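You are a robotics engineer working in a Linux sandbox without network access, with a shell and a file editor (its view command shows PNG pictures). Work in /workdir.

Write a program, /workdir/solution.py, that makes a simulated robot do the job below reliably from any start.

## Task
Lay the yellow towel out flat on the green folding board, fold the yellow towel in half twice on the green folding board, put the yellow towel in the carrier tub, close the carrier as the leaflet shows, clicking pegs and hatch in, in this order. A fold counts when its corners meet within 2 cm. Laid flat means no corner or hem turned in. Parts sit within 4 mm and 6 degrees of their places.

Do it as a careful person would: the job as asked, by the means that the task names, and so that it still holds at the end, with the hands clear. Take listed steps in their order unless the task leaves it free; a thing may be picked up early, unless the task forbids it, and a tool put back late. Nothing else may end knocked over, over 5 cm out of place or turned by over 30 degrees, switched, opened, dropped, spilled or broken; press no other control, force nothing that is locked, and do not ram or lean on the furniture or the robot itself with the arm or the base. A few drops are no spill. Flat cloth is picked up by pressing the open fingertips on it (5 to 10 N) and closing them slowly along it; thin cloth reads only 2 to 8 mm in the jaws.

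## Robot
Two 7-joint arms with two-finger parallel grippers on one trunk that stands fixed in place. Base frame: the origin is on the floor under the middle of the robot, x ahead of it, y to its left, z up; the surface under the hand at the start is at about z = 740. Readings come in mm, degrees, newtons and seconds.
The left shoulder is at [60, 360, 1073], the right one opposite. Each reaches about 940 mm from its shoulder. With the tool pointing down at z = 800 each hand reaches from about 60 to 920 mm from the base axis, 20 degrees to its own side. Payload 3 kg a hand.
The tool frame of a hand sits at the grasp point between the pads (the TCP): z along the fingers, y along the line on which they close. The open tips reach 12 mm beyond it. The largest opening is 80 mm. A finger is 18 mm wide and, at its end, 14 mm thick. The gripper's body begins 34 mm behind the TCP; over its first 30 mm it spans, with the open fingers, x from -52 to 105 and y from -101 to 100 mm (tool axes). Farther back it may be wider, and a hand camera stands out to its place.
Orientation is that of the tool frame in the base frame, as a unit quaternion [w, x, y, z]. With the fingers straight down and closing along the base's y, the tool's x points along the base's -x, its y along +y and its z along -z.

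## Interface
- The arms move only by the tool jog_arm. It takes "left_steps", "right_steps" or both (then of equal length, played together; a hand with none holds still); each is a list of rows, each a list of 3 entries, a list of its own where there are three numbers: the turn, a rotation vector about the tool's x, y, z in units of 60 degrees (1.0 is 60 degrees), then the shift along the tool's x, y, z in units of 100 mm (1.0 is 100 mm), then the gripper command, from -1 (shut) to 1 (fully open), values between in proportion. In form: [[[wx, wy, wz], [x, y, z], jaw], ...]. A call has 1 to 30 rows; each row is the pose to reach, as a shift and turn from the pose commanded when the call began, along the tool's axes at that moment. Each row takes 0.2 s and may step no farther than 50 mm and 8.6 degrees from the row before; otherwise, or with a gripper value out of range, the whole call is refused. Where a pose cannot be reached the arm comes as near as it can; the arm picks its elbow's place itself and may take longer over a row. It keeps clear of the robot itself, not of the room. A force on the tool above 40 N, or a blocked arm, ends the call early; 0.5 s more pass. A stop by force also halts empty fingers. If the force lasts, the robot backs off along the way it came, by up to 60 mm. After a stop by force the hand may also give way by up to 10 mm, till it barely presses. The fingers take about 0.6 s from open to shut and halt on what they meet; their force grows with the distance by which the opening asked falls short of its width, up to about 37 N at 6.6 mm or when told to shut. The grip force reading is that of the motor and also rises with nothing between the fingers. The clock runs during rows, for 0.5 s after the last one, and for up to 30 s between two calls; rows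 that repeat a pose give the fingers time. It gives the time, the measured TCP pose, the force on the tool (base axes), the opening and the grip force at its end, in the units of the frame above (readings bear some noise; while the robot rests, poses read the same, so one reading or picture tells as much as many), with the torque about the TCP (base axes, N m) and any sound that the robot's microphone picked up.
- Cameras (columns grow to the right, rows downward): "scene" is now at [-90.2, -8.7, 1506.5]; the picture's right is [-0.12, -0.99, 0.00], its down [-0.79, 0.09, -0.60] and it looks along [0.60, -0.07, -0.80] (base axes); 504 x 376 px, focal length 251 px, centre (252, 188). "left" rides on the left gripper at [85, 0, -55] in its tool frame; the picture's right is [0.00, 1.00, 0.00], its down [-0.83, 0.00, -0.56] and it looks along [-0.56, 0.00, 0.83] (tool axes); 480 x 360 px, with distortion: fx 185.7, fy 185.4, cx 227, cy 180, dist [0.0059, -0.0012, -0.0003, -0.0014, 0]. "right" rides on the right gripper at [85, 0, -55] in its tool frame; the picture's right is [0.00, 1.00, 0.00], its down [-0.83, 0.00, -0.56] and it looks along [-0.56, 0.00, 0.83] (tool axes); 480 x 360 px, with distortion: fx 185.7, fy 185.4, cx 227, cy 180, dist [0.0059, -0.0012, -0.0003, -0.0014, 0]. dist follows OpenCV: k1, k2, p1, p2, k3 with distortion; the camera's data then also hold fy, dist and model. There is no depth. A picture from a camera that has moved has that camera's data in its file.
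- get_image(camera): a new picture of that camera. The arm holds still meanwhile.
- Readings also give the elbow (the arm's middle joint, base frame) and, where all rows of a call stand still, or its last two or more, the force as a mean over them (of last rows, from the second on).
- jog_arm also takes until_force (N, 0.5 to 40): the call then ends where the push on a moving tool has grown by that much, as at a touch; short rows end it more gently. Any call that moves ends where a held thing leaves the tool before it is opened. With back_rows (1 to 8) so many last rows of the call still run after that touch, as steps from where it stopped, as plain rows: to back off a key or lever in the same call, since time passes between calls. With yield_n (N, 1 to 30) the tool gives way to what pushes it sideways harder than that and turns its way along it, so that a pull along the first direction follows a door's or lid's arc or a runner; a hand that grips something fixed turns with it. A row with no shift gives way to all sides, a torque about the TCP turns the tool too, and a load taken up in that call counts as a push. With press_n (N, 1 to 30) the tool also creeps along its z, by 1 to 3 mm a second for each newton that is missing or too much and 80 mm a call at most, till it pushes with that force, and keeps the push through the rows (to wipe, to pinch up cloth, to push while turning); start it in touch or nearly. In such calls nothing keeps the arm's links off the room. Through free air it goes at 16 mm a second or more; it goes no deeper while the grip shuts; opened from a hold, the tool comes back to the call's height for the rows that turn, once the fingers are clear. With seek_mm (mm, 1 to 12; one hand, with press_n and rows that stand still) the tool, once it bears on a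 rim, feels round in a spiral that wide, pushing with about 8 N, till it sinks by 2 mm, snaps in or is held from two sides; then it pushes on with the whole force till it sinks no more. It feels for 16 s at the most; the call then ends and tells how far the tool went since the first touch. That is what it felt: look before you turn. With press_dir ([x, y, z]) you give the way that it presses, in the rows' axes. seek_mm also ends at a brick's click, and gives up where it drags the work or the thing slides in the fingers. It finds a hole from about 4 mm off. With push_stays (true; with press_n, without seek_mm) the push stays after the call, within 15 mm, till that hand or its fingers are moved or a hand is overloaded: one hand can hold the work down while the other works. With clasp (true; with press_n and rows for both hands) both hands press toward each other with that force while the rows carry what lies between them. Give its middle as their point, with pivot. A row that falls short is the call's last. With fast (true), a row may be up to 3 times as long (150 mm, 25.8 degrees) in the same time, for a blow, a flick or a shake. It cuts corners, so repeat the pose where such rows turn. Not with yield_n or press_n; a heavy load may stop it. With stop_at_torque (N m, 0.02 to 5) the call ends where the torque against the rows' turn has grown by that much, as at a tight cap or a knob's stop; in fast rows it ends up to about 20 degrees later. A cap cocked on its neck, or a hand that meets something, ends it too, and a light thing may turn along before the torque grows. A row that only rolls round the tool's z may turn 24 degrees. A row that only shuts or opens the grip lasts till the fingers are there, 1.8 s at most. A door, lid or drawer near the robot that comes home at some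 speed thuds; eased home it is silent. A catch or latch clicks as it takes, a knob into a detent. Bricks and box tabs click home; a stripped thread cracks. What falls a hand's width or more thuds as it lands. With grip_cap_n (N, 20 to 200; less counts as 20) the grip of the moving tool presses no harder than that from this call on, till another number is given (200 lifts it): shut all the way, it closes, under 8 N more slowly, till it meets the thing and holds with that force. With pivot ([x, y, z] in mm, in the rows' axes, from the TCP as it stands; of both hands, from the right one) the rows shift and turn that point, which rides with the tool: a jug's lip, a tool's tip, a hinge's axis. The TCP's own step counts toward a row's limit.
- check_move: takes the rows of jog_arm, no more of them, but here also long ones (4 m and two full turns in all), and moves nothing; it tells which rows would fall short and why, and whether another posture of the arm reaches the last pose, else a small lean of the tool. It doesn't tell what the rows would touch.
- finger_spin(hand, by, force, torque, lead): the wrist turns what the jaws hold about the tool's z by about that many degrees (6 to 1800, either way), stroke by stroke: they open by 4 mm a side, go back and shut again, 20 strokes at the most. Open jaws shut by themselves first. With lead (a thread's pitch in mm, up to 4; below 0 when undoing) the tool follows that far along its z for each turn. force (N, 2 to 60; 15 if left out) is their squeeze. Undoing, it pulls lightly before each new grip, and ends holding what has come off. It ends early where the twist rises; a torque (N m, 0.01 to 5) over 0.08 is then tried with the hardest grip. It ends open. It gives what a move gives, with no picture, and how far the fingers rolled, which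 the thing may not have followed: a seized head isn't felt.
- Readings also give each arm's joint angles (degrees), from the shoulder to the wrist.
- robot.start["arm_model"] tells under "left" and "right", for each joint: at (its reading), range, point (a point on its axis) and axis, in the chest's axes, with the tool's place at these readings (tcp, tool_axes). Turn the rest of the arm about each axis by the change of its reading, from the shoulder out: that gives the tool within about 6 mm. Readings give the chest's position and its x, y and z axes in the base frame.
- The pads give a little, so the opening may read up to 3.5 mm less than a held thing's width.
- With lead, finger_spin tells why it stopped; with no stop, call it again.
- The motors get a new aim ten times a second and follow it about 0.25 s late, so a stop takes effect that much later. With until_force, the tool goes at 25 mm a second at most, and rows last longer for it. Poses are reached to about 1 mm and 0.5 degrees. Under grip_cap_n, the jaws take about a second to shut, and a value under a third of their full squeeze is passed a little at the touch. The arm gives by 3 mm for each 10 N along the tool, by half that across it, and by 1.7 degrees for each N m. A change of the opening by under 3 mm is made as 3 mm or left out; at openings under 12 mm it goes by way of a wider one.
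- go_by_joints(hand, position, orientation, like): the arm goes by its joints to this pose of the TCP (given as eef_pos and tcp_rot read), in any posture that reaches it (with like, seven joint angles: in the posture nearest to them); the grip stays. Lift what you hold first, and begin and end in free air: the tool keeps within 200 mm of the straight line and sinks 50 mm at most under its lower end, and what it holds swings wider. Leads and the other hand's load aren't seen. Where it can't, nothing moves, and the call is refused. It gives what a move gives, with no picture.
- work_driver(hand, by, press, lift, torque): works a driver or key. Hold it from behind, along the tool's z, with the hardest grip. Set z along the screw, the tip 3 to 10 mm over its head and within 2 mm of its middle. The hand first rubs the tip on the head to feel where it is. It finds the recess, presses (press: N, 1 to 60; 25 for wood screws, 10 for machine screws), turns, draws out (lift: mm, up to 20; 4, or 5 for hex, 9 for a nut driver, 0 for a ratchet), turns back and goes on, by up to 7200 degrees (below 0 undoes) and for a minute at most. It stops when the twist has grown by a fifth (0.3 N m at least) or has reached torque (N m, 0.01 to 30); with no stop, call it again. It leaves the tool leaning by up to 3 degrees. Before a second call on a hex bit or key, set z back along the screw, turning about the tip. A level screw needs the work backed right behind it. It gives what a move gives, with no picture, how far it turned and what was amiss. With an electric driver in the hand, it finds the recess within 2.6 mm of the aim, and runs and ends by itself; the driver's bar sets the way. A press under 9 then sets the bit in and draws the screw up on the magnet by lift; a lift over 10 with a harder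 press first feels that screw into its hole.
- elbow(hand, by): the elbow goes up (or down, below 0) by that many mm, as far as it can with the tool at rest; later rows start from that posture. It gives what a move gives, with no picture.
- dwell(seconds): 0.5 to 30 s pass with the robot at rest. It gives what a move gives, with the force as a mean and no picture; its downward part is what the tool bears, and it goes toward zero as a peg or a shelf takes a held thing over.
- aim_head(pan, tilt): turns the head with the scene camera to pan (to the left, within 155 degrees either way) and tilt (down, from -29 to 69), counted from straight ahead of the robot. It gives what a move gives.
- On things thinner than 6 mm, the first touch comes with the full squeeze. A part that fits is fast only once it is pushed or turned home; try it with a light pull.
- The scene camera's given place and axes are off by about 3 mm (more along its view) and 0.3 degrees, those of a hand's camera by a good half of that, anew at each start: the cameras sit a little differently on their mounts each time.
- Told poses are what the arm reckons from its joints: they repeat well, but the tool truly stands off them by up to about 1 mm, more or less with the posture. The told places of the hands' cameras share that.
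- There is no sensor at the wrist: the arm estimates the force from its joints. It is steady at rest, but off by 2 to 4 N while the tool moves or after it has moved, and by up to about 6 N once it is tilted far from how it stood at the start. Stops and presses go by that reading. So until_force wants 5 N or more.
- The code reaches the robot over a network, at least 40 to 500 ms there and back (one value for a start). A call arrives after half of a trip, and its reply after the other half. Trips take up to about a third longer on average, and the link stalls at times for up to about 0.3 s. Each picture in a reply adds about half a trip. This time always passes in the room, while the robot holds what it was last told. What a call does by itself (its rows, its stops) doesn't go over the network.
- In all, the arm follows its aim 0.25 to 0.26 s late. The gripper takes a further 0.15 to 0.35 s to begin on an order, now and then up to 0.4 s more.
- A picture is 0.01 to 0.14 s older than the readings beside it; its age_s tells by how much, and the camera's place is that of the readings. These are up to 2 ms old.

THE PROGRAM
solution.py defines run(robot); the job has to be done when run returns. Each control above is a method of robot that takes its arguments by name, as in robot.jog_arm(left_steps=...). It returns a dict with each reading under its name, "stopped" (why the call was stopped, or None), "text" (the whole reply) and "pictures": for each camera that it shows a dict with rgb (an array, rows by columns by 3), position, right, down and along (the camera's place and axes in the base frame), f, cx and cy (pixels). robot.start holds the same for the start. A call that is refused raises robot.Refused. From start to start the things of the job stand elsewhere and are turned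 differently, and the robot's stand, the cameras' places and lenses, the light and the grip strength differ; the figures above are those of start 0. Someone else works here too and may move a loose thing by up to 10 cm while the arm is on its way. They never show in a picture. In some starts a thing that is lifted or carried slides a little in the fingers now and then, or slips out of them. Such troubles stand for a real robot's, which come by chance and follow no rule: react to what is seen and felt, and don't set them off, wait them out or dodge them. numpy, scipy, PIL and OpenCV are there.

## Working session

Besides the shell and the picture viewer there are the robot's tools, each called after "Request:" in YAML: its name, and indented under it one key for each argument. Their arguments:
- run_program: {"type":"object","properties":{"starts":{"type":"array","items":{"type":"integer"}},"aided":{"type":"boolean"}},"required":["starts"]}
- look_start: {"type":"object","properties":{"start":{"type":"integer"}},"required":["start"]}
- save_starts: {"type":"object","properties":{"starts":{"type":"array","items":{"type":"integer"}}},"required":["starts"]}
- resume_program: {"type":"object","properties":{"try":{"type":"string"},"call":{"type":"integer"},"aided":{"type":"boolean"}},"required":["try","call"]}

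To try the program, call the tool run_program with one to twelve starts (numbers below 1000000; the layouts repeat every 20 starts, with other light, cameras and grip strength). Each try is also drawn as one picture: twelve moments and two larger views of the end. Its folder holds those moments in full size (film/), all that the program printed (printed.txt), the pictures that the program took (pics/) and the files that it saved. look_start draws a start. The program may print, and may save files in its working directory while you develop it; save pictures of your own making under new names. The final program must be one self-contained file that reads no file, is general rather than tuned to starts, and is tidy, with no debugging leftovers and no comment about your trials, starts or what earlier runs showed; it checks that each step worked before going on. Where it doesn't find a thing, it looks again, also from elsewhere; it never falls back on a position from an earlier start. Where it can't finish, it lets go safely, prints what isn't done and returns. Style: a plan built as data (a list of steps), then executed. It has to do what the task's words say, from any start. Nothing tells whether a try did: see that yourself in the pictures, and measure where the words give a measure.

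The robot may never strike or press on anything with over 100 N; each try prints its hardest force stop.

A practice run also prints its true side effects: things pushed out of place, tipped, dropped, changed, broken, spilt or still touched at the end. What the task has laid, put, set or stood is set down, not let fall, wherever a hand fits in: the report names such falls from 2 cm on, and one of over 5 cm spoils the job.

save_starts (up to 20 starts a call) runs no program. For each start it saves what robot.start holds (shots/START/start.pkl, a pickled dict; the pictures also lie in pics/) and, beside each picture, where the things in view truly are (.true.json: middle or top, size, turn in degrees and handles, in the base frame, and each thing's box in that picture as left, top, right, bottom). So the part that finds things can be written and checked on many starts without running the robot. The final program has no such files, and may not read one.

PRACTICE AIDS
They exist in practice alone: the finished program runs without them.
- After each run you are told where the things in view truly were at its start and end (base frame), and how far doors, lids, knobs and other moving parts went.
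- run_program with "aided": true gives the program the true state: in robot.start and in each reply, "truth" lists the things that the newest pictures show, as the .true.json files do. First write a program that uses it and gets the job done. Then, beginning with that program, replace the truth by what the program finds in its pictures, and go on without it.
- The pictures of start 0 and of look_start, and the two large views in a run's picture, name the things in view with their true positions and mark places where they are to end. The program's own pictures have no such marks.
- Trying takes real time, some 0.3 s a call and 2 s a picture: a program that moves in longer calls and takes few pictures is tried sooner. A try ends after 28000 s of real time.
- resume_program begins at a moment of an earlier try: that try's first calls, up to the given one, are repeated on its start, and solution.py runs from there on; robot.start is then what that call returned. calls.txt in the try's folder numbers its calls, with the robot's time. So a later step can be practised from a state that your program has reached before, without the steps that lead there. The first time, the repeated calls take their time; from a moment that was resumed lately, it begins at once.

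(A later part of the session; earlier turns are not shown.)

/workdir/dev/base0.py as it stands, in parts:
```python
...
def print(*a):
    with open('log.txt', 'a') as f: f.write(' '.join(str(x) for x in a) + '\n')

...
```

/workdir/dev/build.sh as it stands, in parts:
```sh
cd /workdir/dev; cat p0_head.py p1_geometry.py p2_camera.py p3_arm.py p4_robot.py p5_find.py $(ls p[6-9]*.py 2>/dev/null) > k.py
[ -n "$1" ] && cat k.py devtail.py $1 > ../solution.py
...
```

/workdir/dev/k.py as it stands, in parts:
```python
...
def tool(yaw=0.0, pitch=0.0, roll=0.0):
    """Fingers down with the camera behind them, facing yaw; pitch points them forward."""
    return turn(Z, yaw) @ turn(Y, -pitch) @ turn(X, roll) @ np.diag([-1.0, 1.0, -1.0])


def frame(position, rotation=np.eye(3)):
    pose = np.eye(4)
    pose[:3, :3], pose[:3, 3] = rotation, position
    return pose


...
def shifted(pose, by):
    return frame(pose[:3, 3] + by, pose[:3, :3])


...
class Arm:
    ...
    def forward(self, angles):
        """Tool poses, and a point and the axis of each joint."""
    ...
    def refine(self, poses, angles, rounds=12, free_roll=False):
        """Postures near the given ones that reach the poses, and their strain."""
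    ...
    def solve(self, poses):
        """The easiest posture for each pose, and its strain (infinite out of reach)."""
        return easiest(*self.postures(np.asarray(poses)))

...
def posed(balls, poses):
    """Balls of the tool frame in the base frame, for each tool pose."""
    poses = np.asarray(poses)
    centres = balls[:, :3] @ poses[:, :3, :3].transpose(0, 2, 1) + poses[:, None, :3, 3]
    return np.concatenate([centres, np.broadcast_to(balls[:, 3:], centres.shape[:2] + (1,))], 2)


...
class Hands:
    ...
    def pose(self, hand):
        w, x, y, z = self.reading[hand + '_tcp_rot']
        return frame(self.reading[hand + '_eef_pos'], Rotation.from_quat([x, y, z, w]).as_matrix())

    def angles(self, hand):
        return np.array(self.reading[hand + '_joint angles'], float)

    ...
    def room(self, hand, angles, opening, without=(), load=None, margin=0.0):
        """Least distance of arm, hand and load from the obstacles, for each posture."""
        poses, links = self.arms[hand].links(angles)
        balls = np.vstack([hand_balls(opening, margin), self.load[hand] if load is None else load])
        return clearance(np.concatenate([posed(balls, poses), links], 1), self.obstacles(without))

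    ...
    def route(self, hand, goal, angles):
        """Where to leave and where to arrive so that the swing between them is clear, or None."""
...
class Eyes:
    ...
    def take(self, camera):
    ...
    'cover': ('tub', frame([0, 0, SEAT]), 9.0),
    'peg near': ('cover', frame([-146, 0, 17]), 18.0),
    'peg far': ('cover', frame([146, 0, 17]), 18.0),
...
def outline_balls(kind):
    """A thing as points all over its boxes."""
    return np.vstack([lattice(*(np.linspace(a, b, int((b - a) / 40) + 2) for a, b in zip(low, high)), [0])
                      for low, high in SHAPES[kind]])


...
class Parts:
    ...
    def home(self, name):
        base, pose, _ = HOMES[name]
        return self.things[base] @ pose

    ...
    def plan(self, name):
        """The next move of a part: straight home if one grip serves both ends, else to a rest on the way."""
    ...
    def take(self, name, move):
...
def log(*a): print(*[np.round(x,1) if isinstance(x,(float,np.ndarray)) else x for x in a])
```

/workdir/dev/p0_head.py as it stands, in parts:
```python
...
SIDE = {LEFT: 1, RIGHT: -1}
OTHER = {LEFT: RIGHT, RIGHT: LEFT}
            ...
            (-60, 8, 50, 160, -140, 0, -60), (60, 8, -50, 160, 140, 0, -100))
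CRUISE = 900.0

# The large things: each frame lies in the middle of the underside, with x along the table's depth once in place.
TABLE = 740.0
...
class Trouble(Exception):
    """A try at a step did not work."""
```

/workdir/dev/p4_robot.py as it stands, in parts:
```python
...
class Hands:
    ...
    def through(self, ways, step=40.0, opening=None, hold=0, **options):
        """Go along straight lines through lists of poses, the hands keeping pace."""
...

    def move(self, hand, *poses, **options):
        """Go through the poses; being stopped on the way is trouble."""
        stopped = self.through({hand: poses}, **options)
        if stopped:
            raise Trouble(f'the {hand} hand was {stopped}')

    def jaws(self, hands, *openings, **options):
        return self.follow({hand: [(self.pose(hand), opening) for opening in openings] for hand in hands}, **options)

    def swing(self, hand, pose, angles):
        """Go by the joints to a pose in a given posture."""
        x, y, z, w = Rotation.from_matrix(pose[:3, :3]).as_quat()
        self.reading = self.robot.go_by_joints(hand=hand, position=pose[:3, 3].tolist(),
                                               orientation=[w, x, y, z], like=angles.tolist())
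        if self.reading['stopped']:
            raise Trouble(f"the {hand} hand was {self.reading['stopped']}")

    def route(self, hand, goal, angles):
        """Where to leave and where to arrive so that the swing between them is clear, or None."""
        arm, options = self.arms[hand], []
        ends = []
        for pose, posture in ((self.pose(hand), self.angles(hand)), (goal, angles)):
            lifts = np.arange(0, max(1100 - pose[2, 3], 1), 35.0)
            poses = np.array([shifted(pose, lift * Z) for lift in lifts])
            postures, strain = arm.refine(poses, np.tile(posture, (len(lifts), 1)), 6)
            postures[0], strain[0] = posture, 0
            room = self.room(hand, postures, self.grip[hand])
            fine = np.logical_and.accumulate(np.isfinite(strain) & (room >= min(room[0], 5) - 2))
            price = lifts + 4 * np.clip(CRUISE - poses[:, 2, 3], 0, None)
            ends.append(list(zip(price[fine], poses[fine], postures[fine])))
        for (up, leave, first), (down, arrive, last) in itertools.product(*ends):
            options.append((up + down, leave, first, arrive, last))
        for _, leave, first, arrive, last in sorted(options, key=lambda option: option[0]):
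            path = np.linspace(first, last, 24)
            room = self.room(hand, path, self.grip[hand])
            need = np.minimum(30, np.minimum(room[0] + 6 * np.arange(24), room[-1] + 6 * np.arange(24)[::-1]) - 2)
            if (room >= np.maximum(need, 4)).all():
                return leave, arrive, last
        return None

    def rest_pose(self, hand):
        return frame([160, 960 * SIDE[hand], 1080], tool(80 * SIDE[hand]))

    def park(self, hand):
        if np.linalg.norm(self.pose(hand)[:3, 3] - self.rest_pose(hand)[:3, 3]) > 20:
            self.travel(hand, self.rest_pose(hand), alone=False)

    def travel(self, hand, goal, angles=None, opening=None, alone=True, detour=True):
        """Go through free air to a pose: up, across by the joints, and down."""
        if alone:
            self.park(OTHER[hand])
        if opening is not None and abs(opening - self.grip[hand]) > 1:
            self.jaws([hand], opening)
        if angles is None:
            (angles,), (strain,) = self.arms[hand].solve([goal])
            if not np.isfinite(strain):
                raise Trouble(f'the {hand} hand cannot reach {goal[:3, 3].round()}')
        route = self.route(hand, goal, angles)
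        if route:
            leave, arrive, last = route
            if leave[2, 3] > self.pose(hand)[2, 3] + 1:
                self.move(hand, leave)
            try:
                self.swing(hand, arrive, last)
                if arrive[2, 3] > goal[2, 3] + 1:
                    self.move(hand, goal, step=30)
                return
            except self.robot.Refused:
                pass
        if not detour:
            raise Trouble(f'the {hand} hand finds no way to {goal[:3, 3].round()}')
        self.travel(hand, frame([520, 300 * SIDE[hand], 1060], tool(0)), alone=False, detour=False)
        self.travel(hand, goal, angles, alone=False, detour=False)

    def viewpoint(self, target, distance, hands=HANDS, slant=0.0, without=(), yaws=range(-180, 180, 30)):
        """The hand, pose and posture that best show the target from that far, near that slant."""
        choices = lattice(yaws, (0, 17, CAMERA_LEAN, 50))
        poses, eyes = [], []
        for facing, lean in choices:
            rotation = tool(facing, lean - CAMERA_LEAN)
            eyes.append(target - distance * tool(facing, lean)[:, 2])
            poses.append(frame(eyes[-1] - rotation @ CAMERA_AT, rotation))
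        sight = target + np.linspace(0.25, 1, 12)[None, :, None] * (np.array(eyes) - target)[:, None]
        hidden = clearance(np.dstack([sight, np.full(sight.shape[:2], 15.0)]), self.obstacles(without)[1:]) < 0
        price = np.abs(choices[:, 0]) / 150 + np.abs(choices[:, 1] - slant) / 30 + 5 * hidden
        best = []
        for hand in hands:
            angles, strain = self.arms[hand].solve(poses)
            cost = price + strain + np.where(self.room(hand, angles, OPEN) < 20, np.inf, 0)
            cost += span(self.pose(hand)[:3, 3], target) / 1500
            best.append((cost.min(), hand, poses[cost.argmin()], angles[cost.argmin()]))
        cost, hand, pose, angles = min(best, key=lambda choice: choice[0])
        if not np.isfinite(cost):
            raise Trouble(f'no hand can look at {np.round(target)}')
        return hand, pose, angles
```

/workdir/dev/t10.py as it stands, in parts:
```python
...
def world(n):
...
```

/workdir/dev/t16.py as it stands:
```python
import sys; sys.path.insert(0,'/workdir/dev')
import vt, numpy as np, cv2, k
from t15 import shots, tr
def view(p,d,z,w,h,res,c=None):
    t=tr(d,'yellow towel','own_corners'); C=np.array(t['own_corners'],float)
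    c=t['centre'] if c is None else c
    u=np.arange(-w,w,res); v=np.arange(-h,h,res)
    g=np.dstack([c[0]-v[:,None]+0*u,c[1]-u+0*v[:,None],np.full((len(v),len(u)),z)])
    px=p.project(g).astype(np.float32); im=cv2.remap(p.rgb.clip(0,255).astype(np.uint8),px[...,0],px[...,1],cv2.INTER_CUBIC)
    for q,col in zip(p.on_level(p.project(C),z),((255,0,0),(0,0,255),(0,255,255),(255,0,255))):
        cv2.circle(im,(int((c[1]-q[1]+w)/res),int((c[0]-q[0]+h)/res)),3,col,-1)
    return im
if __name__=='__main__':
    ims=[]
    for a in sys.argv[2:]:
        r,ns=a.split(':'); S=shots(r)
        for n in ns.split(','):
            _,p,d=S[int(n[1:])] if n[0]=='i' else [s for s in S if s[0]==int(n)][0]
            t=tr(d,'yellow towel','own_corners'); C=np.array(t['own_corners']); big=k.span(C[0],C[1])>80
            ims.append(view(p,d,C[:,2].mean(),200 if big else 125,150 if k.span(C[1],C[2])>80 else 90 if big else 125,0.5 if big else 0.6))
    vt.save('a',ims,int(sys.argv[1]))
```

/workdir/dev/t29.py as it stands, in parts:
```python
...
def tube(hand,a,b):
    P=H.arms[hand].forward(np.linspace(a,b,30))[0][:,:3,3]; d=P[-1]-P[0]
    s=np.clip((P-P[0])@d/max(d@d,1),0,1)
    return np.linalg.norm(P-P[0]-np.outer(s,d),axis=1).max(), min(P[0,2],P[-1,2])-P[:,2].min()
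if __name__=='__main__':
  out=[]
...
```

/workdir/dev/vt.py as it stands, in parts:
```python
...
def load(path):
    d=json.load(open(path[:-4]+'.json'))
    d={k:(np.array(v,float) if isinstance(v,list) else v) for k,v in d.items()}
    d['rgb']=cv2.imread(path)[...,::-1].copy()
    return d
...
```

```bash
cd /workdir/runs; for d in 033*; do echo $d; grep -e TRUE[24] -e ^LAYERS -e ^AIM -e ^TOP -e "^==" $d/log.txt | cut -c1-120; done
```

```text
033_start0
== FOLD1 55
   TRUE2 B [[416,169],[418,-188]] T-B [[-8,8],[-3,11]]
LAYERS [409.2,169.7] -12.5 9.4 [411.2,-175.3] -11.7 9.4
== FOLD2 78
   TRUE2 B [[412,139],[433,-208]] T-B [[-11,0],[-15,15]]
AIM 20.4 [402.5,140.6] -11.0 [406.5,131.2]
   TRUE4 BL [412,138,759] TL [-12,0,6] TR [0,1,12] BR [-1,-10,18] GAP 14.9
TOP [414.9,128.3,778.] 2.6 12.3
== STOW 99
   TRUE4 BL [409,132,763] TL [-7,2,8] TR [-2,-4,25] BR [0,-11,35] GAP 14.8
   TRUE4 BL [488,24,1021] TL [-6,2,8] TR [-1,-4,25] BR [3,-12,37] GAP 16.6
   TRUE4 BL [521,394,762] TL [1,4,11] TR [-2,-4,27] BR [-14,-8,37] GAP 19.2
   TRUE4 BL [512,390,747] TL [11,7,24] TR [15,-6,40] BR [1,-1,48] GAP 16.2
033_start15
== FOLD1 57
   TRUE2 B [[441,95],[422,-261]] T-B [[-12,5],[-4,10]]
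LAYERS [429.6,96.2] -13.8 9.2 [414.1,-243.9] -14.6 9.3
== FOLD2 78
   TRUE2 B [[435,41],[436,-295]] T-B [[-15,-1],[-7,-1]]
AIM 43.5 [421.8,41.6] -11.0 [425.3,32.]
   TRUE4 BL [435,40,759] TL [-15,-1,6] TR [-5,3,14] BR [-3,-11,18] GAP 15.6
TOP [433.6,30.6,778.] 0.1 13.5
== STOW 99
   TRUE4 BL [434,33,760] TL [-12,2,17] TR [-2,5,32] BR [0,-5,38] GAP 13.9
   TRUE4 BL [497,-80,1014] TL [-11,2,16] TR [-2,4,32] BR [3,-8,41] GAP 17.2
   TRUE4 BL [522,287,766] TL [4,9,15] TR [7,-6,29] BR [-8,-3,36] GAP 17.0
   TRUE4 BL [516,284,754] TL [0,18,7] TR [7,11,23] BR [-8,8,30] GAP 18.0
033_start19
== FOLD1 46
   TRUE2 B [[463,135],[463,-222]] T-B [[-6,6],[-3,9]]
LAYERS [455.8,132.4] -13.5 9.6 [458.4,-211.2] -13.5 8.9
== FOLD2 86
   TRUE2 B [[459,101],[477,-243]] T-B [[-9,1],[-13,12]]
AIM 24.7 [450.6,103.5] -11.2 [454.7,94.6]
   TRUE4 BL [459,101,759] TL [-9,1,6] TR [-2,2,12] BR [-1,-7,18] GAP 11.3
TOP [459.6,95.4,778.] 1.4 8.8
== STOW 108
   TRUE4 BL [455,96,759] TL [4,7,2] TR [8,1,29] BR [0,-9,37] GAP 16.5
   TRUE4 BL [529,-15,1005] TL [1,8,11] TR [5,1,38] BR [-2,-10,46] GAP 18.2
   TRUE4 BL [620,333,750] TL [10,2,19] TR [5,-5,43] BR [-7,0,52] GAP 17.1
   TRUE4 BL [612,334,747] TL [12,9,9] TR [16,4,26] BR [7,5,40] GAP 16.5
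033_start2
== FOLD1 71
   TRUE2 B [[520,290],[526,-67]] T-B [[-6,-2],[-8,8]]
LAYERS [508.6,291.3] -13.9 8.5 [516.8,-56.5] -12.8 6.0
   TRUE2 B [[520,291],[526,-66]] T-B [[-6,2],[-8,9]]
LAYERS [509.8,294.5] -13.4 8.9 [517.1,-54.4] -11.8 7.9
== FOLD2 128
   TRUE2 B [[514,247],[541,-91]] T-B [[-9,-7],[-17,11]]
AIM 31.9 [503.,245.2] -11.3 [507.2,237.4]
   TRUE4 BL [514,246,759] TL [-11,-5,14] TR [-4,-1,16] BR [1,-12,19] GAP 13.9
TOP [516.7,235.1,778.] 1.6 11.9
== STOW 148
   TRUE4 BL [515,237,760] TL [-10,-2,10] TR [-2,3,28] BR [4,-5,42] GAP 14.3
   TRUE4 BL [590,128,1014] TL [-10,-2,11] TR [-2,3,28] BR [14,-12,42] GAP 26.0
   TRUE4 BL [672,483,764] TL [-2,14,11] TR [-1,4,28] BR [-20,-2,39] GAP 24.1
   TRUE4 BL [674,474,752] TL [-1,22,4] TR [4,16,12] BR [-17,11,21] GAP 22.0
033_start3
== FOLD1 61
   TRUE2 B [[446,93],[442,-262]] T-B [[-6,4],[-4,11]]
LAYERS [435.5,97.2] -13.7 9.5 [436.8,-250.4] -10.7 8.7
== FOLD2 84
   TRUE2 B [[442,53],[456,-292]] T-B [[-8,-5],[-15,16]]
AIM 32.1 [429.2,50.] -12.5 [433.2,41.3]
   TRUE4 BL [442,51,759] TL [-11,0,13] TR [-7,-7,15] BR [-7,-15,20] GAP 16.6
TOP [436.3,36.1,778.] 0.8 14.9
== STOW 105
   TRUE4 BL [434,42,763] TL [-3,4,18] TR [9,-1,27] BR [3,-9,31] GAP 14.3
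   TRUE4 BL [505,-72,1023] TL [-3,4,17] TR [9,0,27] BR [4,-8,31] GAP 13.9
   TRUE4 BL [542,281,747] TL [32,14,34] TR [30,0,45] BR [24,5,50] GAP 34.9
   TRUE4 BL [537,285,747] TL [40,-1,9] TR [39,-10,15] BR [32,-3,23] GAP 40.3
033_start8
== FOLD1 49
   TRUE2 B [[428,290],[438,-66]] T-B [[-6,4],[-1,8]]
LAYERS [423.7,289.] -12.8 9.3 [434.,-55.3] -14.0 8.6
== FOLD2 89
   TRUE2 B [[425,243],[453,-103]] T-B [[-9,0],[-13,17]]
AIM 35.7 [417.9,244.5] -11.7 [422.2,236.1]
   TRUE4 BL [425,240,759] TL [-9,0,5] TR [0,3,12] BR [-4,-9,18] GAP 12.6
TOP [425.3,233.1,778.] 1.9 10.0
== STOW 111
   TRUE4 BL [427,234,762] TL [-13,-7,17] TR [-3,0,29] BR [-2,-4,40] GAP 14.8
   TRUE4 BL [501,126,1016] TL [-14,-5,16] TR [-3,0,29] BR [4,-9,39] GAP 18.4
   TRUE4 BL [523,487,767] TL [-1,12,16] TR [-1,0,28] BR [-11,-2,36] GAP 17.2
   TRUE4 BL [530,474,753] TL [4,18,12] TR [8,7,20] BR [-11,12,30] GAP 19.6
```

```bash
cd /workdir/dev; ls ../runs/033_start0 | head -50; python3 t16.py 3 033_start0:i-1 033_start15:i-1 033_start19:i-1 033_start2:i-1 033_start3:i-1 033_start8:i-1; python3 - <<'E'
import glob,pickle
d=pickle.load(open(sorted(glob.glob('/workdir/runs/033_start0/shot*.pkl'))[-1],'rb'))
for t in d['truth']: print(t)
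E
```

```text
calls.txt
film
film.png
log.txt
pics
printed.txt
shot003.pkl
shot005.pkl
shot008.pkl
shot010.pkl
shot023.pkl
shot032.pkl
shot044.pkl
shot055.pkl
shot076.pkl
shot078.pkl
shot089.pkl
shot097.pkl
shot099.pkl
shot105.pkl
shot107.pkl
shot111.pkl
shot118.pkl
solution.py
{'name': 'yellow towel', 'centre': [448.0, 319.0, 767.0], 'corners': [[370.0, 347.0, 753.0], [381.0, 238.0, 765.0], [528.0, 290.0, 759.0], [523.0, 397.0, 771.0]], 'top_z': 801.0, 'own_corners': [[513.0, 389.0, 795.0], [512.0, 390.0, 747.0], [523.0, 397.0, 771.0], [527.0, 384.0, 787.0]], 'lies_open': 0.22}
{'name': 'green folding board', 'top': [422.0, -27.0, 756.0], 'size': [400.0, 290.0], 'yaw': 91.0}
{'name': 'carrier tub', 'top': [448.0, 328.0, 744.0], 'size': [190.0, 250.0], 'yaw': -90.0}
{'name': 'carrier cover', 'centre': [380.0, -437.0, 795.0], 'size': [204.0, 318.0, 110.0], 'yaw': 175.0, 'tilt': 0, 'foot_top_z': [740.0, 850.0]}
{'name': 'drinking bottle', 'centre': [643.0, 28.0, 757.0], 'size': [34.0, 34.0, 92.0], 'yaw': 43.0, 'tilt': 90, 'foot_top_z': [740.0, 774.0]}
{'name': 'cover peg', 'centre': [653.0, 325.0, 750.0], 'size': [20.0, 20.0, 35.0], 'yaw': 34.0, 'tilt': 90, 'foot_top_z': [740.0, 760.0]}
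{'name': 'cover peg', 'centre': [649.0, 112.0, 750.0], 'size': [20.0, 20.0, 35.0], 'yaw': 96.0, 'tilt': 90, 'foot_top_z': [740.0, 760.0]}
{'name': 'feeding hatch', 'centre': [657.0, -285.0, 776.0], 'size': [56.0, 56.0, 28.0], 'yaw': 102.0, 'tilt': 0, 'foot_top_z': [762.0, 789.0]}
{'name': 'carrier tub', 'centre': [448.0, 328.0, 771.0], 'size': [196.0, 318.0, 62.0], 'yaw': -90.0, 'tilt': 0, 'foot_top_z': [740.0, 802.0]}
{'name': 'peg block', 'centre': [635.0, 213.0, 751.0], 'size': [100.0, 56.0, 22.0], 'yaw': -90.0, 'tilt': 0, 'foot_top_z': [740.0, 762.0]}
{'name': 'green folding board', 'centre': [422.0, -27.0, 748.0], 'size': [410.0, 300.0, 16.0], 'yaw': -89.0, 'tilt': 0, 'foot_top_z': [740.0, 756.0]}
{'name': 'leaflet', 'centre': [813.0, 35.0, 873.0], 'size': [420.0, 193.0, 265.0], 'yaw': -90.0, 'tilt': 0, 'foot_top_z': [740.0, 1005.0]}
```

View /workdir/dev/v/a.png

```text
The path /workdir/dev/v/a.png does not exist. Please provide a valid path.
```

```bash
cd /workdir/dev; grep -n -A12 "def save" vt.py; ls -la /workdir/v | tail -5
```

```text
38:def save(name,ims,cols=None):
39-    if not isinstance(ims,list): ims=[ims]
40-    cols=cols or len(ims)
41-    H=max(i.shape[0] for i in ims); W=max(i.shape[1] for i in ims); rows=(len(ims)+cols-1)//cols
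42-    M=np.zeros((rows*H,cols*W,3),np.uint8)
43-    for k,i in enumerate(ims):
44-        if i.ndim==2: i=np.dstack([i]*3)
45-        M[k//cols*H:k//cols*H+i.shape[0],k%cols*W:k%cols*W+i.shape[1]]=i
46-    cv2.imwrite('/workdir/v/'+name+'.png',M[...,::-1])
47-def tri(obs):
48-    A=np.zeros((3,3));b=np.zeros(3)
49-    for p,uv in obs:
50-        r=ray(p,np.array(uv,float)); r/=np.linalg.norm(r); M=np.eye(3)-np.outer(r,r); A+=M; b+=M@p['position']
-rw-r--r-- 1 agent agent 2942629 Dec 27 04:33 sc0.png
-rw-r--r-- 1 agent agent 2731184 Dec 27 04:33 sc1.png
-rw-r--r-- 1 agent agent 2858739 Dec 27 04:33 sc2.png
-rw-r--r-- 1 agent agent 2917949 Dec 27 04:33 sc3.png
-rw-r--r-- 1 agent agent 3012688 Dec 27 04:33 sc4.png
```

View /workdir/v/a.png

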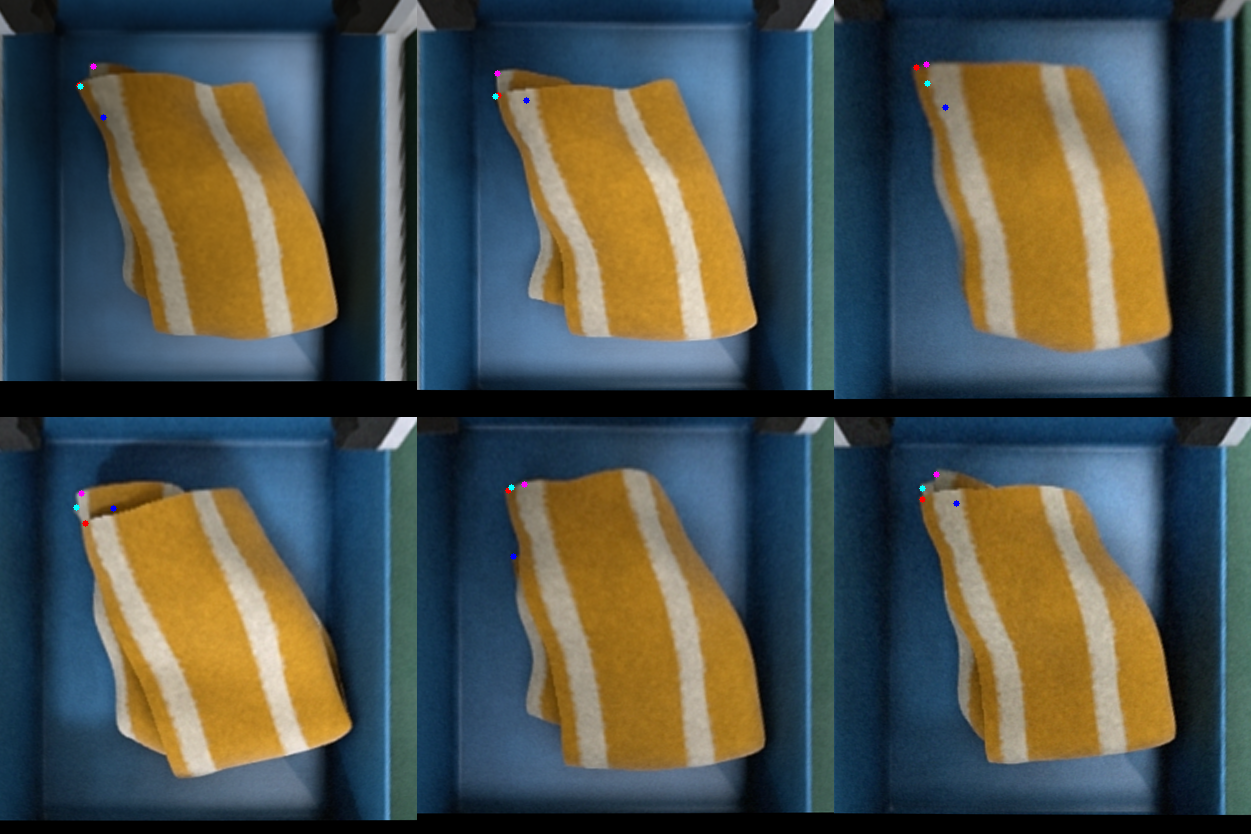

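```bash
cd /workdir/dev; cat > t30.py <<'E'
import k; from k import *; from t10 import world; from t29 import tube
k.log=lambda *a:None
np.set_printoptions(precision=0,suppress=True,linewidth=200)
def put(H,hand,J):
    p=H.arms[hand].forward(np.array([J],float))[0][0]; x,y,z,w=Rotation.from_matrix(p[:3,:3]).as_quat()
    H.reading=dict(H.reading,**{hand+'_eef_pos':p[:3,3],hand+'_tcp_rot':[w,x,y,z],hand+'_joint angles':J})
if __name__=='__main__':
  for n in (2,8,0,5,7,9,12,13,14,17,18):
    H,E,P=world(n); H.things['cover']=P.home('cover'); name='peg near'
    for leg in range(4):
        m=P.plan(name)
        if m.goal is None: break
        H.things[name]=m.goal
    hand=m.hand; del H.things[name]; H.grip[hand]=0; H.load[hand]=posed(outline_balls('peg'),[np.linalg.inv(m.grip.pose)])[0]
    print(n,hand,m.put.pose[:3,3],m.put.pose[:3,2]*100,m.put.angles,'%.1f'%m.put.cost)
    for h in (0,20,40,60,75,110):
        a=shifted(m.put.pose,h*Z); J,s=H.arms[hand].refine(a[None],m.put.angles[None]); print('    ',h,J[0],'%.1f'%s[0],H.room(hand,J,0))
    above=shifted(m.put.pose,40*Z); J=H.arms[hand].refine(above[None],m.put.angles[None])[0][0]
    put(H,hand,[9,-14,-1,135,0,58,8]); r=H.route(hand,above,J)
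    if r: print('  route',r[0][2,3].round(),r[1][2,3].round(),r[2],np.array(tube(hand,H.angles(hand),r[2])))
    if n==0: break
E
python3 t30.py
```

```text
2 left [448. 428. 819.] [ 34.  -0. -94.] [  -0.    7.  -20.  141. -144.  -16.  -53.] 0.7
     0 [ -47.   17.   23.  144. -133.   -3.  -72.] 0.5 [-6.]
     20 [ -38.   13.   13.  145. -129.   -7.  -75.] 0.4 [2.]
     40 [ -17.    9.   -7.  145. -129.  -12.  -73.] 0.4 [8.]
     60 [  -2.    7.  -20.  142. -141.  -15.  -57.] 0.6 [8.]
     75 [  10.    6.  -31.  141. -146.  -18.  -51.] 0.8 [13.]
     110 [  16.    2.  -33.  138. -162.  -22.  -32.] 3.0 [31.]
  route 1067.0 929.0 [  18.    2.  -34.  138. -162.  -22.  -32.] [138.   0.]
8 left [299. 428. 818.] [ 21.  -0. -98.] [ -61.  -11.   28.  163. -144.  -20.  -65.] 2.8
     0 [ -81.    6.   48.  163. -146.   -4.  -68.] 2.2 [-5.]
     20 [ -52.   -1.   15.  165. -130.  -10.  -86.] inf [0.]
     40 [ -56.   -5.   22.  164. -142.  -14.  -70.] 2.1 [8.]
     60 [ -60.  -10.   27.  163. -144.  -19.  -66.] 2.3 [8.]
     75 [ -61.  -13.   29.  162. -145.  -23.  -64.] 2.6 [13.]
     110 [ -63.  -20.   31.  161. -146.  -31.  -62.] 3.5 [31.]
  route 1067.0 928.0 [ -60.  -20.   29.  161. -148.  -30.  -60.] [146.   0.]
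0 left [299. 328. 818.] [ 21.  -0. -98.] [ 51. -13. -28. 164. 146. -19.  54.] 3.1
     0 [ 69.   4. -47. 163. 152.  -3.  50.] 2.6 [-5.]
     20 [ 33.  -2.  -8. 165. 140.  -8.  64.] inf [3.]
     40 [ 48.  -7. -24. 165. 143. -13.  59.] 2.4 [8.]
     60 [ 52. -12. -29. 165. 144. -18.  56.] 2.5 [8.]
     75 [ 53. -16. -30. 164. 145. -22.  55.] 2.8 [13.]
     110 [ 54. -23. -31. 163. 146. -31.  53.] 3.6 [31.]
  route 1067.0 928.0 [ 55. -23. -31. 163. 146. -31.  53.] [79.  0.]
```

```bash
cd /workdir/dev; cat > t31.py <<'E'
from t30 import *
for n in (2,8,0):
    H,E,P=world(n); H.things['cover']=P.home('cover'); name='peg near'
    for leg in range(4):
        m=P.plan(name)
        if m.goal is None: break
        H.things[name]=m.goal
    hand=m.hand; del H.things[name]; H.grip[hand]=0; H.load[hand]=posed(outline_balls('peg'),[np.linalg.inv(m.grip.pose)])[0]
    for h in (40,60,75,90):
        a=shifted(m.put.pose,h*Z); J,s=H.arms[hand].refine(a[None],m.put.angles[None])
        for J0 in ([9,-14,-1,135,0,58,8],[6,-25,6,155,3,50,9],[-74,10,-7,104,2,66,-2],m.take.angles):
            print(n,h,H.room(hand,np.linspace(J0,J[0],24),0)[[0,4,8,12,14,16,18,20,21,22,23]],np.array(tube(hand,J0,J[0])))
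E
python3 t31.py
```

```text
2 40 [168. 111.  89.  58.  35.  12.  19.  -8. -21. -13.   8.] [136.   0.]
2 40 [116.  96.  76.  46.  34.  34.  12. -11. -21. -13.   8.] [119.   0.]
2 40 [313. 280. 260. 225. 200. 140.  68.   7. -23. -15.   8.] [203.   0.]
2 40 [ 44.  45.  56.  70.  43.  14.   0. -19. -36. -30.   8.] [164.  32.]
2 60 [168. 119. 108.  84.  61.  33.  16.  13.  -0. -12.   8.] [139.   0.]
2 60 [116. 104.  83.  58.  44.  33.  33.   9.  -2.  -9.   8.] [130.   0.]
2 60 [313. 292. 283. 248. 208. 145.  83.  13.  -1. -12.   8.] [223.   0.]
2 60 [ 44.  49.  70.  78.  57.  42.  21.  -8. -15. -20.   8.] [154.  47.]
2 75 [168. 123. 118.  99.  75.  47.  24.  26.  14.   2.  13.] [139.   0.]
2 75 [116. 109.  90.  70.  56.  43.  44.  22.  11.   1.  13.] [135.   0.]
2 75 [313. 298. 292. 255. 210. 151.  94.  28.  14.   2.  13.] [233.   0.]
2 75 [44. 50. 81. 87. 71. 58. 29. 10.  3. -4. 13.] [146.  60.]
2 90 [168. 129. 131. 115.  92.  62.  36.  40.  28.  16.  16.] [139.   0.]
2 90 [116. 114.  99.  86.  74.  59.  53.  35.  25.  15.  16.] [140.   0.]
2 90 [313. 306. 301. 257. 211. 157.  99.  43.  29.  17.  16.] [243.   0.]
2 90 [44. 53. 91. 93. 82. 73. 37.  9. 20. 12. 16.] [139.  71.]
8 40 [169. 142.  98.  56.  50.  17.  -5. -20. -29. -19.   8.] [155.   0.]
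8 40 [110.  60.  55.  32.   9.  -6.  -7. -25. -31. -19.   8.] [137.   0.]
8 40 [314. 284. 261. 224. 186. 124.  58.   0. -27. -23.   8.] [190.   0.]
8 40 [ 39.  50.  64.  86.  50.  13.   0. -19. -36. -30.   8.] [188.  24.]
8 60 [169. 152. 112.  72.  62.  40.  -3.   2.  -8. -16.   8.] [151.   0.]
8 60 [110.  69.  74.  54.  32.   3.   5.  -5. -12. -15.   8.] [139.   0.]
8 60 [314. 294. 284. 239. 197. 137.  81.   8.  -5. -15.   8.] [204.   0.]
8 60 [ 39.  55.  79. 100.  73.  43.  26.  -9. -15. -20.   8.] [181.  32.]
8 75 [169. 159. 122.  85.  73.  58.   8.  18.   7.  -1.  13.] [149.   0.]
8 75 [110.  76.  87.  70.  49.  16.   3.  10.   3.  -3.  13.] [141.   0.]
8 75 [314. 302. 299. 249. 207. 150.  94.  26.  12.   1.  13.] [214.   0.]
8 75 [ 39.  59.  90. 114.  89.  67.  42.  10.   2.  -4.  13.] [178.  40.]
8 90 [169. 166. 133.  98.  85.  76.  25.  27.  23.  14.  16.] [148.   0.]
8 90 [110.  83.  99.  76.  66.  33.  10.  25.  18.  12.  16.] [143.   0.]
8 90 [314. 310. 312. 259. 218. 164. 104.  43.  29.  16.  16.] [223.   0.]
8 90 [ 39.  63. 102. 130. 107.  91.  54.  20.  19.  12.  16.] [177.  49.]
0 40 [146. 142.  95.  71.  59.  33.  -4. -19. -29. -20.   8.] [96.  0.]
0 40 [ 66.  84.  77.  56.  33.   3.  -6. -24. -31. -18.   8.] [72.  0.]
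0 40 [314. 285. 267. 165. 103.  52.  13. -15. -26. -32.   8.] [331.   0.]
0 40 [ 39.  21.  -2. -36. -29. -28. -35. -35. -32. -24.   8.] [129.   1.]
0 60 [146. 149. 110.  82.  76.  44.   1.   3.  -8. -16.   8.] [85.  0.]
0 60 [ 66.  90.  82.  67.  41.   7.  10.  -4. -12. -14.   8.] [70.  0.]
0 60 [314. 297. 288. 189. 129.  76.  39.   6.  -4. -15.   8.] [335.   0.]
0 60 [ 39.  27.   9. -14. -11. -11. -10. -17. -20. -21.   8.] [119.   0.]
0 75 [146. 155. 121.  92.  84.  59.   9.  19.   8.  -1.  13.] [79.  0.]
0 75 [66. 95. 88. 79. 52. 18.  7. 12.  4. -3. 13.] [72.  0.]
0 75 [314. 305. 301. 206. 147.  94.  55.  13.  12.   1.  13.] [338.   0.]
0 75 [39. 31. 21.  3. -7. -4. -3. -0. -4. -6. 13.] [115.   0.]
0 90 [146. 161. 133. 104.  94.  76.  26.  28.  23.  14.  16.] [78.  0.]
0 90 [ 66. 100.  95.  90.  67.  35.  15.  27.  19.  12.  16.] [76.  0.]
0 90 [314. 313. 315. 222. 165. 110.  70.  23.  28.  16.  16.] [341.   0.]
0 90 [39. 34. 34. 18.  2.  7.  9. 14. 12.  9. 16.] [114.   0.]
```

```bash
cd /workdir/dev; cp -r /workdir/dev /workdir/dev_bak1 2>/dev/null; python3 - <<'E'
import re
s=open('p4_robot.py').read()
a=s.index("    def route(self, hand, goal, angles):"); b=s.index("    def rest_pose")
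s=s[:a]+'''    def rises(self, hand, pose, posture):
        """The free poses straight above one, each with its price and its posture."""
        lifts = np.arange(0, max(1100 - pose[2, 3], 1), 17.0)
        poses = np.array([shifted(pose, lift * Z) for lift in lifts])
        postures, strain = self.arms[hand].refine(poses, np.tile(posture, (len(lifts), 1)), 8)
        postures[0], strain[0] = posture, 0
        room = self.room(hand, postures, self.grip[hand])
        fine = np.logical_and.accumulate(room >= min(room[0], 5) - 2) & np.isfinite(strain)
        price = lifts + 4 * np.clip(CRUISE - poses[:, 2, 3], 0, None)
        return list(zip(price[fine], poses[fine], postures[fine]))

    def routes(self, hand, goal, angles):
        """Clear swings to above a goal, the roomy and short ones first: where to leave, where to arrive and how."""
        pairs = sorted(itertools.product(self.rises(hand, self.pose(hand), self.angles(hand))[::2],
                                         self.rises(hand, goal, angles)), key=lambda pair: pair[0][0] + pair[1][0])
        heights, count = set(), np.arange(24)
        for gain, slack in ((6, 2), (0, 6)):
            for (_, leave, first), (_, arrive, last) in pairs:
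                if arrive[2, 3] not in heights:
                    room = self.room(hand, np.linspace(first, last, len(count)), self.grip[hand])
                    need = np.minimum(room[0] + gain * count, room[-1] + gain * count[::-1]) - slack
                    if (room >= np.clip(need, 4, 30)).all():
                        heights.add(arrive[2, 3])
                        yield leave, arrive, last

    def cross(self, hand, goal, angles=None):
        """Go up, across by the joints, and down to a pose; tells whether there was a way."""
        if angles is None:
            (angles,), (strain,) = self.arms[hand].solve([goal])
            if not np.isfinite(strain):
                return False
        for leave, arrive, last in itertools.islice(self.routes(hand, goal, angles), 4):
            if leave[2, 3] > self.pose(hand)[2, 3] + 3:
                self.move(hand, leave, within=40)
            try:
                self.swing(hand, arrive, last)
            except self.robot.Refused:
                log('   refused', arrive[:3, 3], last.round())
                continue
            if arrive[2, 3] > goal[2, 3] + 1:
                self.move(hand, goal, step=30)
            return True
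        return False

'''+s[b:]
a=s.index("    def travel(self"); b=s.index("    def viewpoint")
s=s[:a]+'''    def travel(self, hand, goal, angles=None, opening=None, alone=True):
        """Go through free air to a pose, if need be by way of a place above the table."""
        if alone:
            self.park(OTHER[hand])
        if opening is not None and abs(opening - self.grip[hand]) > 1:
            self.jaws([hand], opening)
        detours = [frame([x, y * SIDE[hand], z], tool(yaw * SIDE[hand])) for x, y, z, yaw in DETOURS]
        for detour in [None, *detours]:
            if (detour is None or self.cross(hand, detour)) and self.cross(hand, goal, angles):
                return
        raise Trouble(f'the {hand} hand finds no way to {goal[:3, 3].round()}')

'''+s[b:]
s=s.replace('''    def move(self, hand, *poses, **options):
        """Go through the poses; being stopped on the way is trouble."""
        stopped = self.through({hand: poses}, **options)
        if stopped:
            raise Trouble(f'the {hand} hand was {stopped}')
''','''    def move(self, hand, *poses, within=6.0, **options):
        """Go through the poses; being stopped on the way or falling short is trouble."""
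        stopped = self.through({hand: poses}, **options)
        if stopped or np.linalg.norm((self.pose(hand) - poses[-1])[:3, 3]) > within:
            raise Trouble(f"the {hand} hand was {stopped or 'at the end of its reach'}")
''')
open('p4_robot.py','w').write(s)
s=open('p0_head.py').read()
s=s.replace("CRUISE = 900.0\n","CRUISE = 900.0\nDETOURS = ((520, 300, 1060, 0), (430, 290, 1000, 0), (450, 650, 1050, 40))\n")
open('p0_head.py','w').write(s)
E
for r in 024_start0 024_start11; do echo == $r; grep -v "^#" ../runs/$r/log.txt | cut -c1-150 | grep -v "^PLAN" | head -70; done
```

```text
== 024_start0
SHAPE [[316,79],[321,-130],[596,-118],[567,171]] len [209,276,290,267] blunt [2.9,1.1,1.3,1.4] hid 0.0 area 71.4
   TRUE1 [[404,37],[322,-129],[580,-128],[565,176]]
FLAP [406.6,37.1,759.7] [309.3,179.,759.7]
SHAPE [[304,183],[322,-131],[583,-122],[558,175]] len [314,261,298,255] blunt [1.2,1.1,1.7,1.3] hid 0.0 area 80.0
   TRUE1 [[309,176],[323,-129],[580,-129],[557,178]]
PULL 1 [-29.3,-42.,0.]
SHAPE [[303,182],[304,-146],[554,-180],[559,173]] len [328,252,353,256] blunt [1.2,1.3,1.1,1.3] hid 0.0 area 88.1
   TRUE1 [[309,175],[303,-142],[553,-177],[557,177]]
CORNER 1 1 27.8
SHAPE [[304,180],[306,-172],[555,-180],[559,173]] len [352,249,353,255] blunt [1.2,1.1,1.1,1.3] hid 0.0 area 89.6
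   TRUE1 [[307,174],[306,-170],[553,-177],[557,177]]
== FOLD1
SHAPE [[352,174],[349,-187],[482,-187],[478,180]] len [361,133,367,126] blunt [1.3,1.1,0.9,1.2] hid 0.0 area 46.5
   TRUE2 B [[362,168],[350,-187]] T-B [[-6,-2],[20,4]]
LAYERS lower [[363.5,178.2],[350.1,-187.2]] upper [[351.1,170.8],[368.1,-182.8]] across 18.4 aheads [12.4,-25.]
SHAPE [[369,193],[344,-183],[462,-186],[485,181]] len [377,118,368,117] blunt [1.2,1.3,1.1,1.4] hid 0.0 area 46.2
   TRUE2 B [[365,172],[345,-183]] T-B [[6,19],[-4,21]]
LAYERS lower [[363.5,178.2],[350.1,-187.2]] upper [[366.8,189.3],[356.7,-176.1]] across -0.3 aheads [-2.5,-12.8]
SHAPE [[366,195],[334,-171],[456,-185],[486,182]] len [367,122,368,121] blunt [1.2,2.1,1.1,1.4] hid 0.0 area 47.1
   TRUE2 B [[364,172],[344,-183]] T-B [[5,20],[-19,26]]
LAYERS lower [[363.5,178.2],[350.1,-187.2]] upper [[365.8,190.2],[327.1,-155.7]] across -1.1 aheads [-1.2,18.8]
SHAPE [[365,194],[351,-183],[471,-187],[486,183]] len [378,119,369,121] blunt [1.2,1.4,1.1,1.4] hid 0.0 area 47.0
   TRUE2 B [[364,172],[351,-184]] T-B [[5,19],[-7,24]]
LAYERS lower [[363.5,178.2],[350.1,-187.2]] upper [[364.5,190.1],[360.5,-177.9]] across -0.9 aheads [-0.5,-16.9]
SHAPE [[365,194],[334,-166],[460,-184],[486,181]] len [362,127,366,121] blunt [1.2,2.2,1.2,1.4] hid 0.0 area 47.6
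   TRUE2 B [[364,172],[350,-185]] T-B [[5,19],[-25,27]]
LAYERS lower [[363.5,178.2],[350.1,-187.2]] upper [[364.8,190.1],[327.8,-154.7]] across -1.0 aheads [-0.4,17.7]
SHAPE [[365,193],[351,-184],[472,-187],[485,182]] len [377,121,369,121] blunt [1.2,1.3,1.1,1.4] hid 0.0 area 47.0
   TRUE2 B [[364,171],[351,-185]] T-B [[5,19],[-7,23]]
p()
               ~~~~~~~~~^^
  File "solution.py", line 1266, in even_up
    raise Trouble('the corners of the first fold do not meet')
<run_path>.Trouble: the corners of the first fold do not meet

== FIT cover 140
CORR cover [-0.1,0.4,0.] 0.0 95.6
LACK -0.4
CHECK cover [-0.2,0.4,0.] 100.0 False
   TRUE cover [447,328,848]
== FIT peg near 161
CORR peg near [35.2,-39.9,0.] 60.6 77.3
", line 1577, in fit
    self.take(name, move)
    ~~~~~~~~~^^^^^^^^^^^^
  File "solution.py", line 1494, in take
    raise Trouble(f'the {name} has moved')
<run_path>.Trouble: the peg near has moved

== 024_start11
SHAPE [[360,61],[362,-147],[630,-151],[612,153]] len [208,268,304,268] blunt [2.7,1.1,1.2,1.1] hid 0.0 area 71.5
   TRUE1 [[448,19],[362,-145],[620,-151],[613,154]]
FLAP [442.2,14.8,759.7] [354.3,159.9,759.7]
SHAPE [[350,171],[361,-147],[626,-150],[606,154]] len [318,265,305,257] blunt [1.3,1.1,1.5,1.2] hid 0.0 area 80.6
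   TRUE1 [[359,156],[363,-146],[620,-151],[607,156]]
PULL 1 [-33.3,-37.8,0.]
SHAPE [[350,170],[342,-159],[586,-198],[607,153]] len [330,247,352,257] blunt [1.3,1.5,1.1,1.2] hid 0.0 area 88.1
   TRUE1 [[358,156],[339,-156],[588,-197],[607,155]]
CORNER 1 1 26.5
SHAPE [[349,171],[345,-184],[589,-197],[607,155]] len [354,244,352,258] blunt [1.1,1.1,1.1,1.2] hid 0.0 area 89.4
   TRUE1 [[357,155],[343,-183],[588,-198],[607,154]]
CORNER 2 2 13.7
SHAPE [[350,170],[345,-184],[599,-198],[607,155]] len [354,255,353,257] blunt [1.1,1.1,1.1,1.2] hid 0.0 area 90.2
   TRUE1 [[357,155],[344,-184],[599,-200],[607,154]]
== FOLD1
    | stopped in row 3 (left hand): the held thing left the tool; the commanded pose is now the measured one
SHAPE [[439,214],[420,-164],[543,-161],[555,207]] len [379,124,368,116] blunt [1.6,1.3,0.9,1.3] hid 0.0 area 47.2
   TRUE2 B [[423,191],[421,-165]] T-B [[20,7],[-4,16]]
LAYERS lower [[430.5,197.6],[421.,-164.2]] upper [[438.2,210.],[416.1,-159.4]] across -1.7 aheads [-7.3,-1.9]
SHAPE [[429,212],[419,-163],[543,-162],[549,208]] len [375,125,370,120] blunt [1.4,1.4,0.9,1.2] hid 0.0 area 47.3
   TRUE2 B [[417,189],[421,-165]] T-B [[16,13],[-6,16]]
LAYERS lower [[430.5,197.6],[421.,-164.2]] upper [[430.4,208.4],[415.5,-159.]] across 0.2 aheads [0.3,-1.4]
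ROOM -9.2
CORR cover [0.5,-0.5,0.] 0.1 97.0
ROOM 54.9
== FOLD2
SHAPE [[429,212],[410,26],[536,27],[556,200]] len [187,125,174,127] blunt [1.1,1.2,1.4,1.2] hid 0.0 area 23.2
   TRUE4 BL [417,191,759] TL [15,16,9] TR [13,19,15] BR [15,17,21] GAP 23.0
== STOW 131
CHOOSE left 1 2.0
SHAPE [[421,397],[400,264],[609,266],[604,389]] len [134,209,123,183] blunt [1.1,0.8,1.5,1.3] hid 0.0 area 25.0
   TRUE4 BL [454,271,747] TL [-10,9,4] TR [-38,11,2] BR [-29,-10,11] GAP 39.6
== FIT cover 149
CORR cover [0.8,-0.8,0.] 0.1 93.9
LACK 1.0
CHECK cover [1.,1.8,0.] 99.6 False
   TRUE cover [499,329,848]
== FIT peg near 172
CORR peg near [1.5,1.2,0.] 1.3 90.9
CORR peg near [1.8,0.,0.] 0.0 71.1
    | stopped in row 14 (right hand): the force on the tool changed by as much as was asked; the commanded pose now lies on the row's line, as far alo
LACK 6.5
LACK push 10 1.5
    | heard: snap
LACK push 14 0.4
CHECK peg near [-1.,-0.7,0.] 88.7 True
   TRUE peg near [352,329,802] [690,29,750]
== FIT peg far 223
CORR peg far [-0.8,-0.8,0.] 0.8 91.3
CORR peg far [-0.1,-0.,0.] 0.0 90.7
    | stopped in row 14 (left hand): the force on the tool changed by as much as was asked; the commanded pose now lies on the row's line, as far alon
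LACK 2.2
    | heard: snap
LACK push 10 1.1
CHECK peg far [-0.7,-0.5,0.] 94.5 True
   TRUE peg far [644,329,802]
== FIT hatch 268
CORR hatch [0.3,-1.2,0.] 0.1 93.4
    | stopped in row 7 (right hand): the force on the tool changed by as much as was asked; the commanded pose now lies on the row's line, as far alon
LACK 7.5
    | the right tool went since the first touch: [-1.8, -5.9, 0.0]
    | heard: pop
LACK seek 4.3
    | heard: snap
LACK push 10 4.3
CHECK hatch [-1.5,-5.5,0.] 95.4 True
   TRUE hatch [417,325,875]
== FIT bottle 295
CORR bottle [0.5,1.1,0.] 0.1 86.8
CORR bottle [-0.3,-1.,0.] 0.6 88.8
```

```bash
cd /workdir/dev; cat > t32.py <<'E'
import glob,pickle,numpy as np,sys
for d in sorted(glob.glob('/workdir/runs/'+(sys.argv[1] if len(sys.argv)>1 else '')+'*')):
    seen={}; out=[]
    for f in sorted(glob.glob(d+'/shot*.pkl')):
        t=pickle.load(open(f,'rb')).get('truth') or []
        now={}
        for x in t:
            if 'centre' in x and x['name']!='yellow towel': now.setdefault(x['name'],[]).append(np.array(x['centre']))
        for n,cs in now.items():
            for c in cs:
                if n in seen and min(np.linalg.norm(c-o) for o in seen[n])>12 and (n!='cover peg' or len(seen[n])>1):
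                    o=min(seen[n],key=lambda o:np.linalg.norm(c-o))
                    if abs(c[2]-o[2])<3 and np.linalg.norm(c-o)<130: out.append(f"{n.split()[-1]}@{f[-7:-4]}:{(c-o).astype(int).tolist()}")
                if n not in seen or min(np.linalg.norm(c-o) for o in seen[n])>12: seen.setdefault(n,[]).append(c)
    if seen: print(d[14:],*out,end=' | ')
E
python3 t32.py
```

```text
011_start21 | 011_start28 | 012_start21 peg@023:[25, 44, 0] peg@031:[15, 34, 0] | 012_start28 | 013_start107 | 013_start132 | 013_start153 | 013_start175 | 013_start198 | 013_start219 | 013_start23 | 013_start44 | 013_start65 | 013_start86 | 014_start0 | 014_start1 | 014_start2 | 014_start3 | 015_start0 | 015_start1 | 015_start2 | 015_start3 | 015_start4 | 015_start5 | 016_start0 | 016_start1 | 016_start2 | 016_start3 | 016_start4 | 016_start5 | 017_start0 | 017_start1 | 017_start2 | 017_start3 | 018_start0 | 018_start1 | 018_start3 | 024_start0 peg@169:[34, -41, 0] | 024_start11 cover@114:[29, -71, 0] | 024_start2 cover@139:[-30, -44, 0] | 024_start8 cover@116:[1, -47, 0] | 025_start0 | 026_start0 | 027_start0 | 028_start0 | 029_start0 | 030_start0 | 031_start0 | 032_start3 | 033_start0 cover@089:[-85, -16, 0] | 033_start15 | 033_start19 cover@086:[1, -46, 0] | 033_start2 cover@128:[-29, -44, 0] | 033_start3 | 033_start8 cover@089:[0, -46, 0] | 
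```

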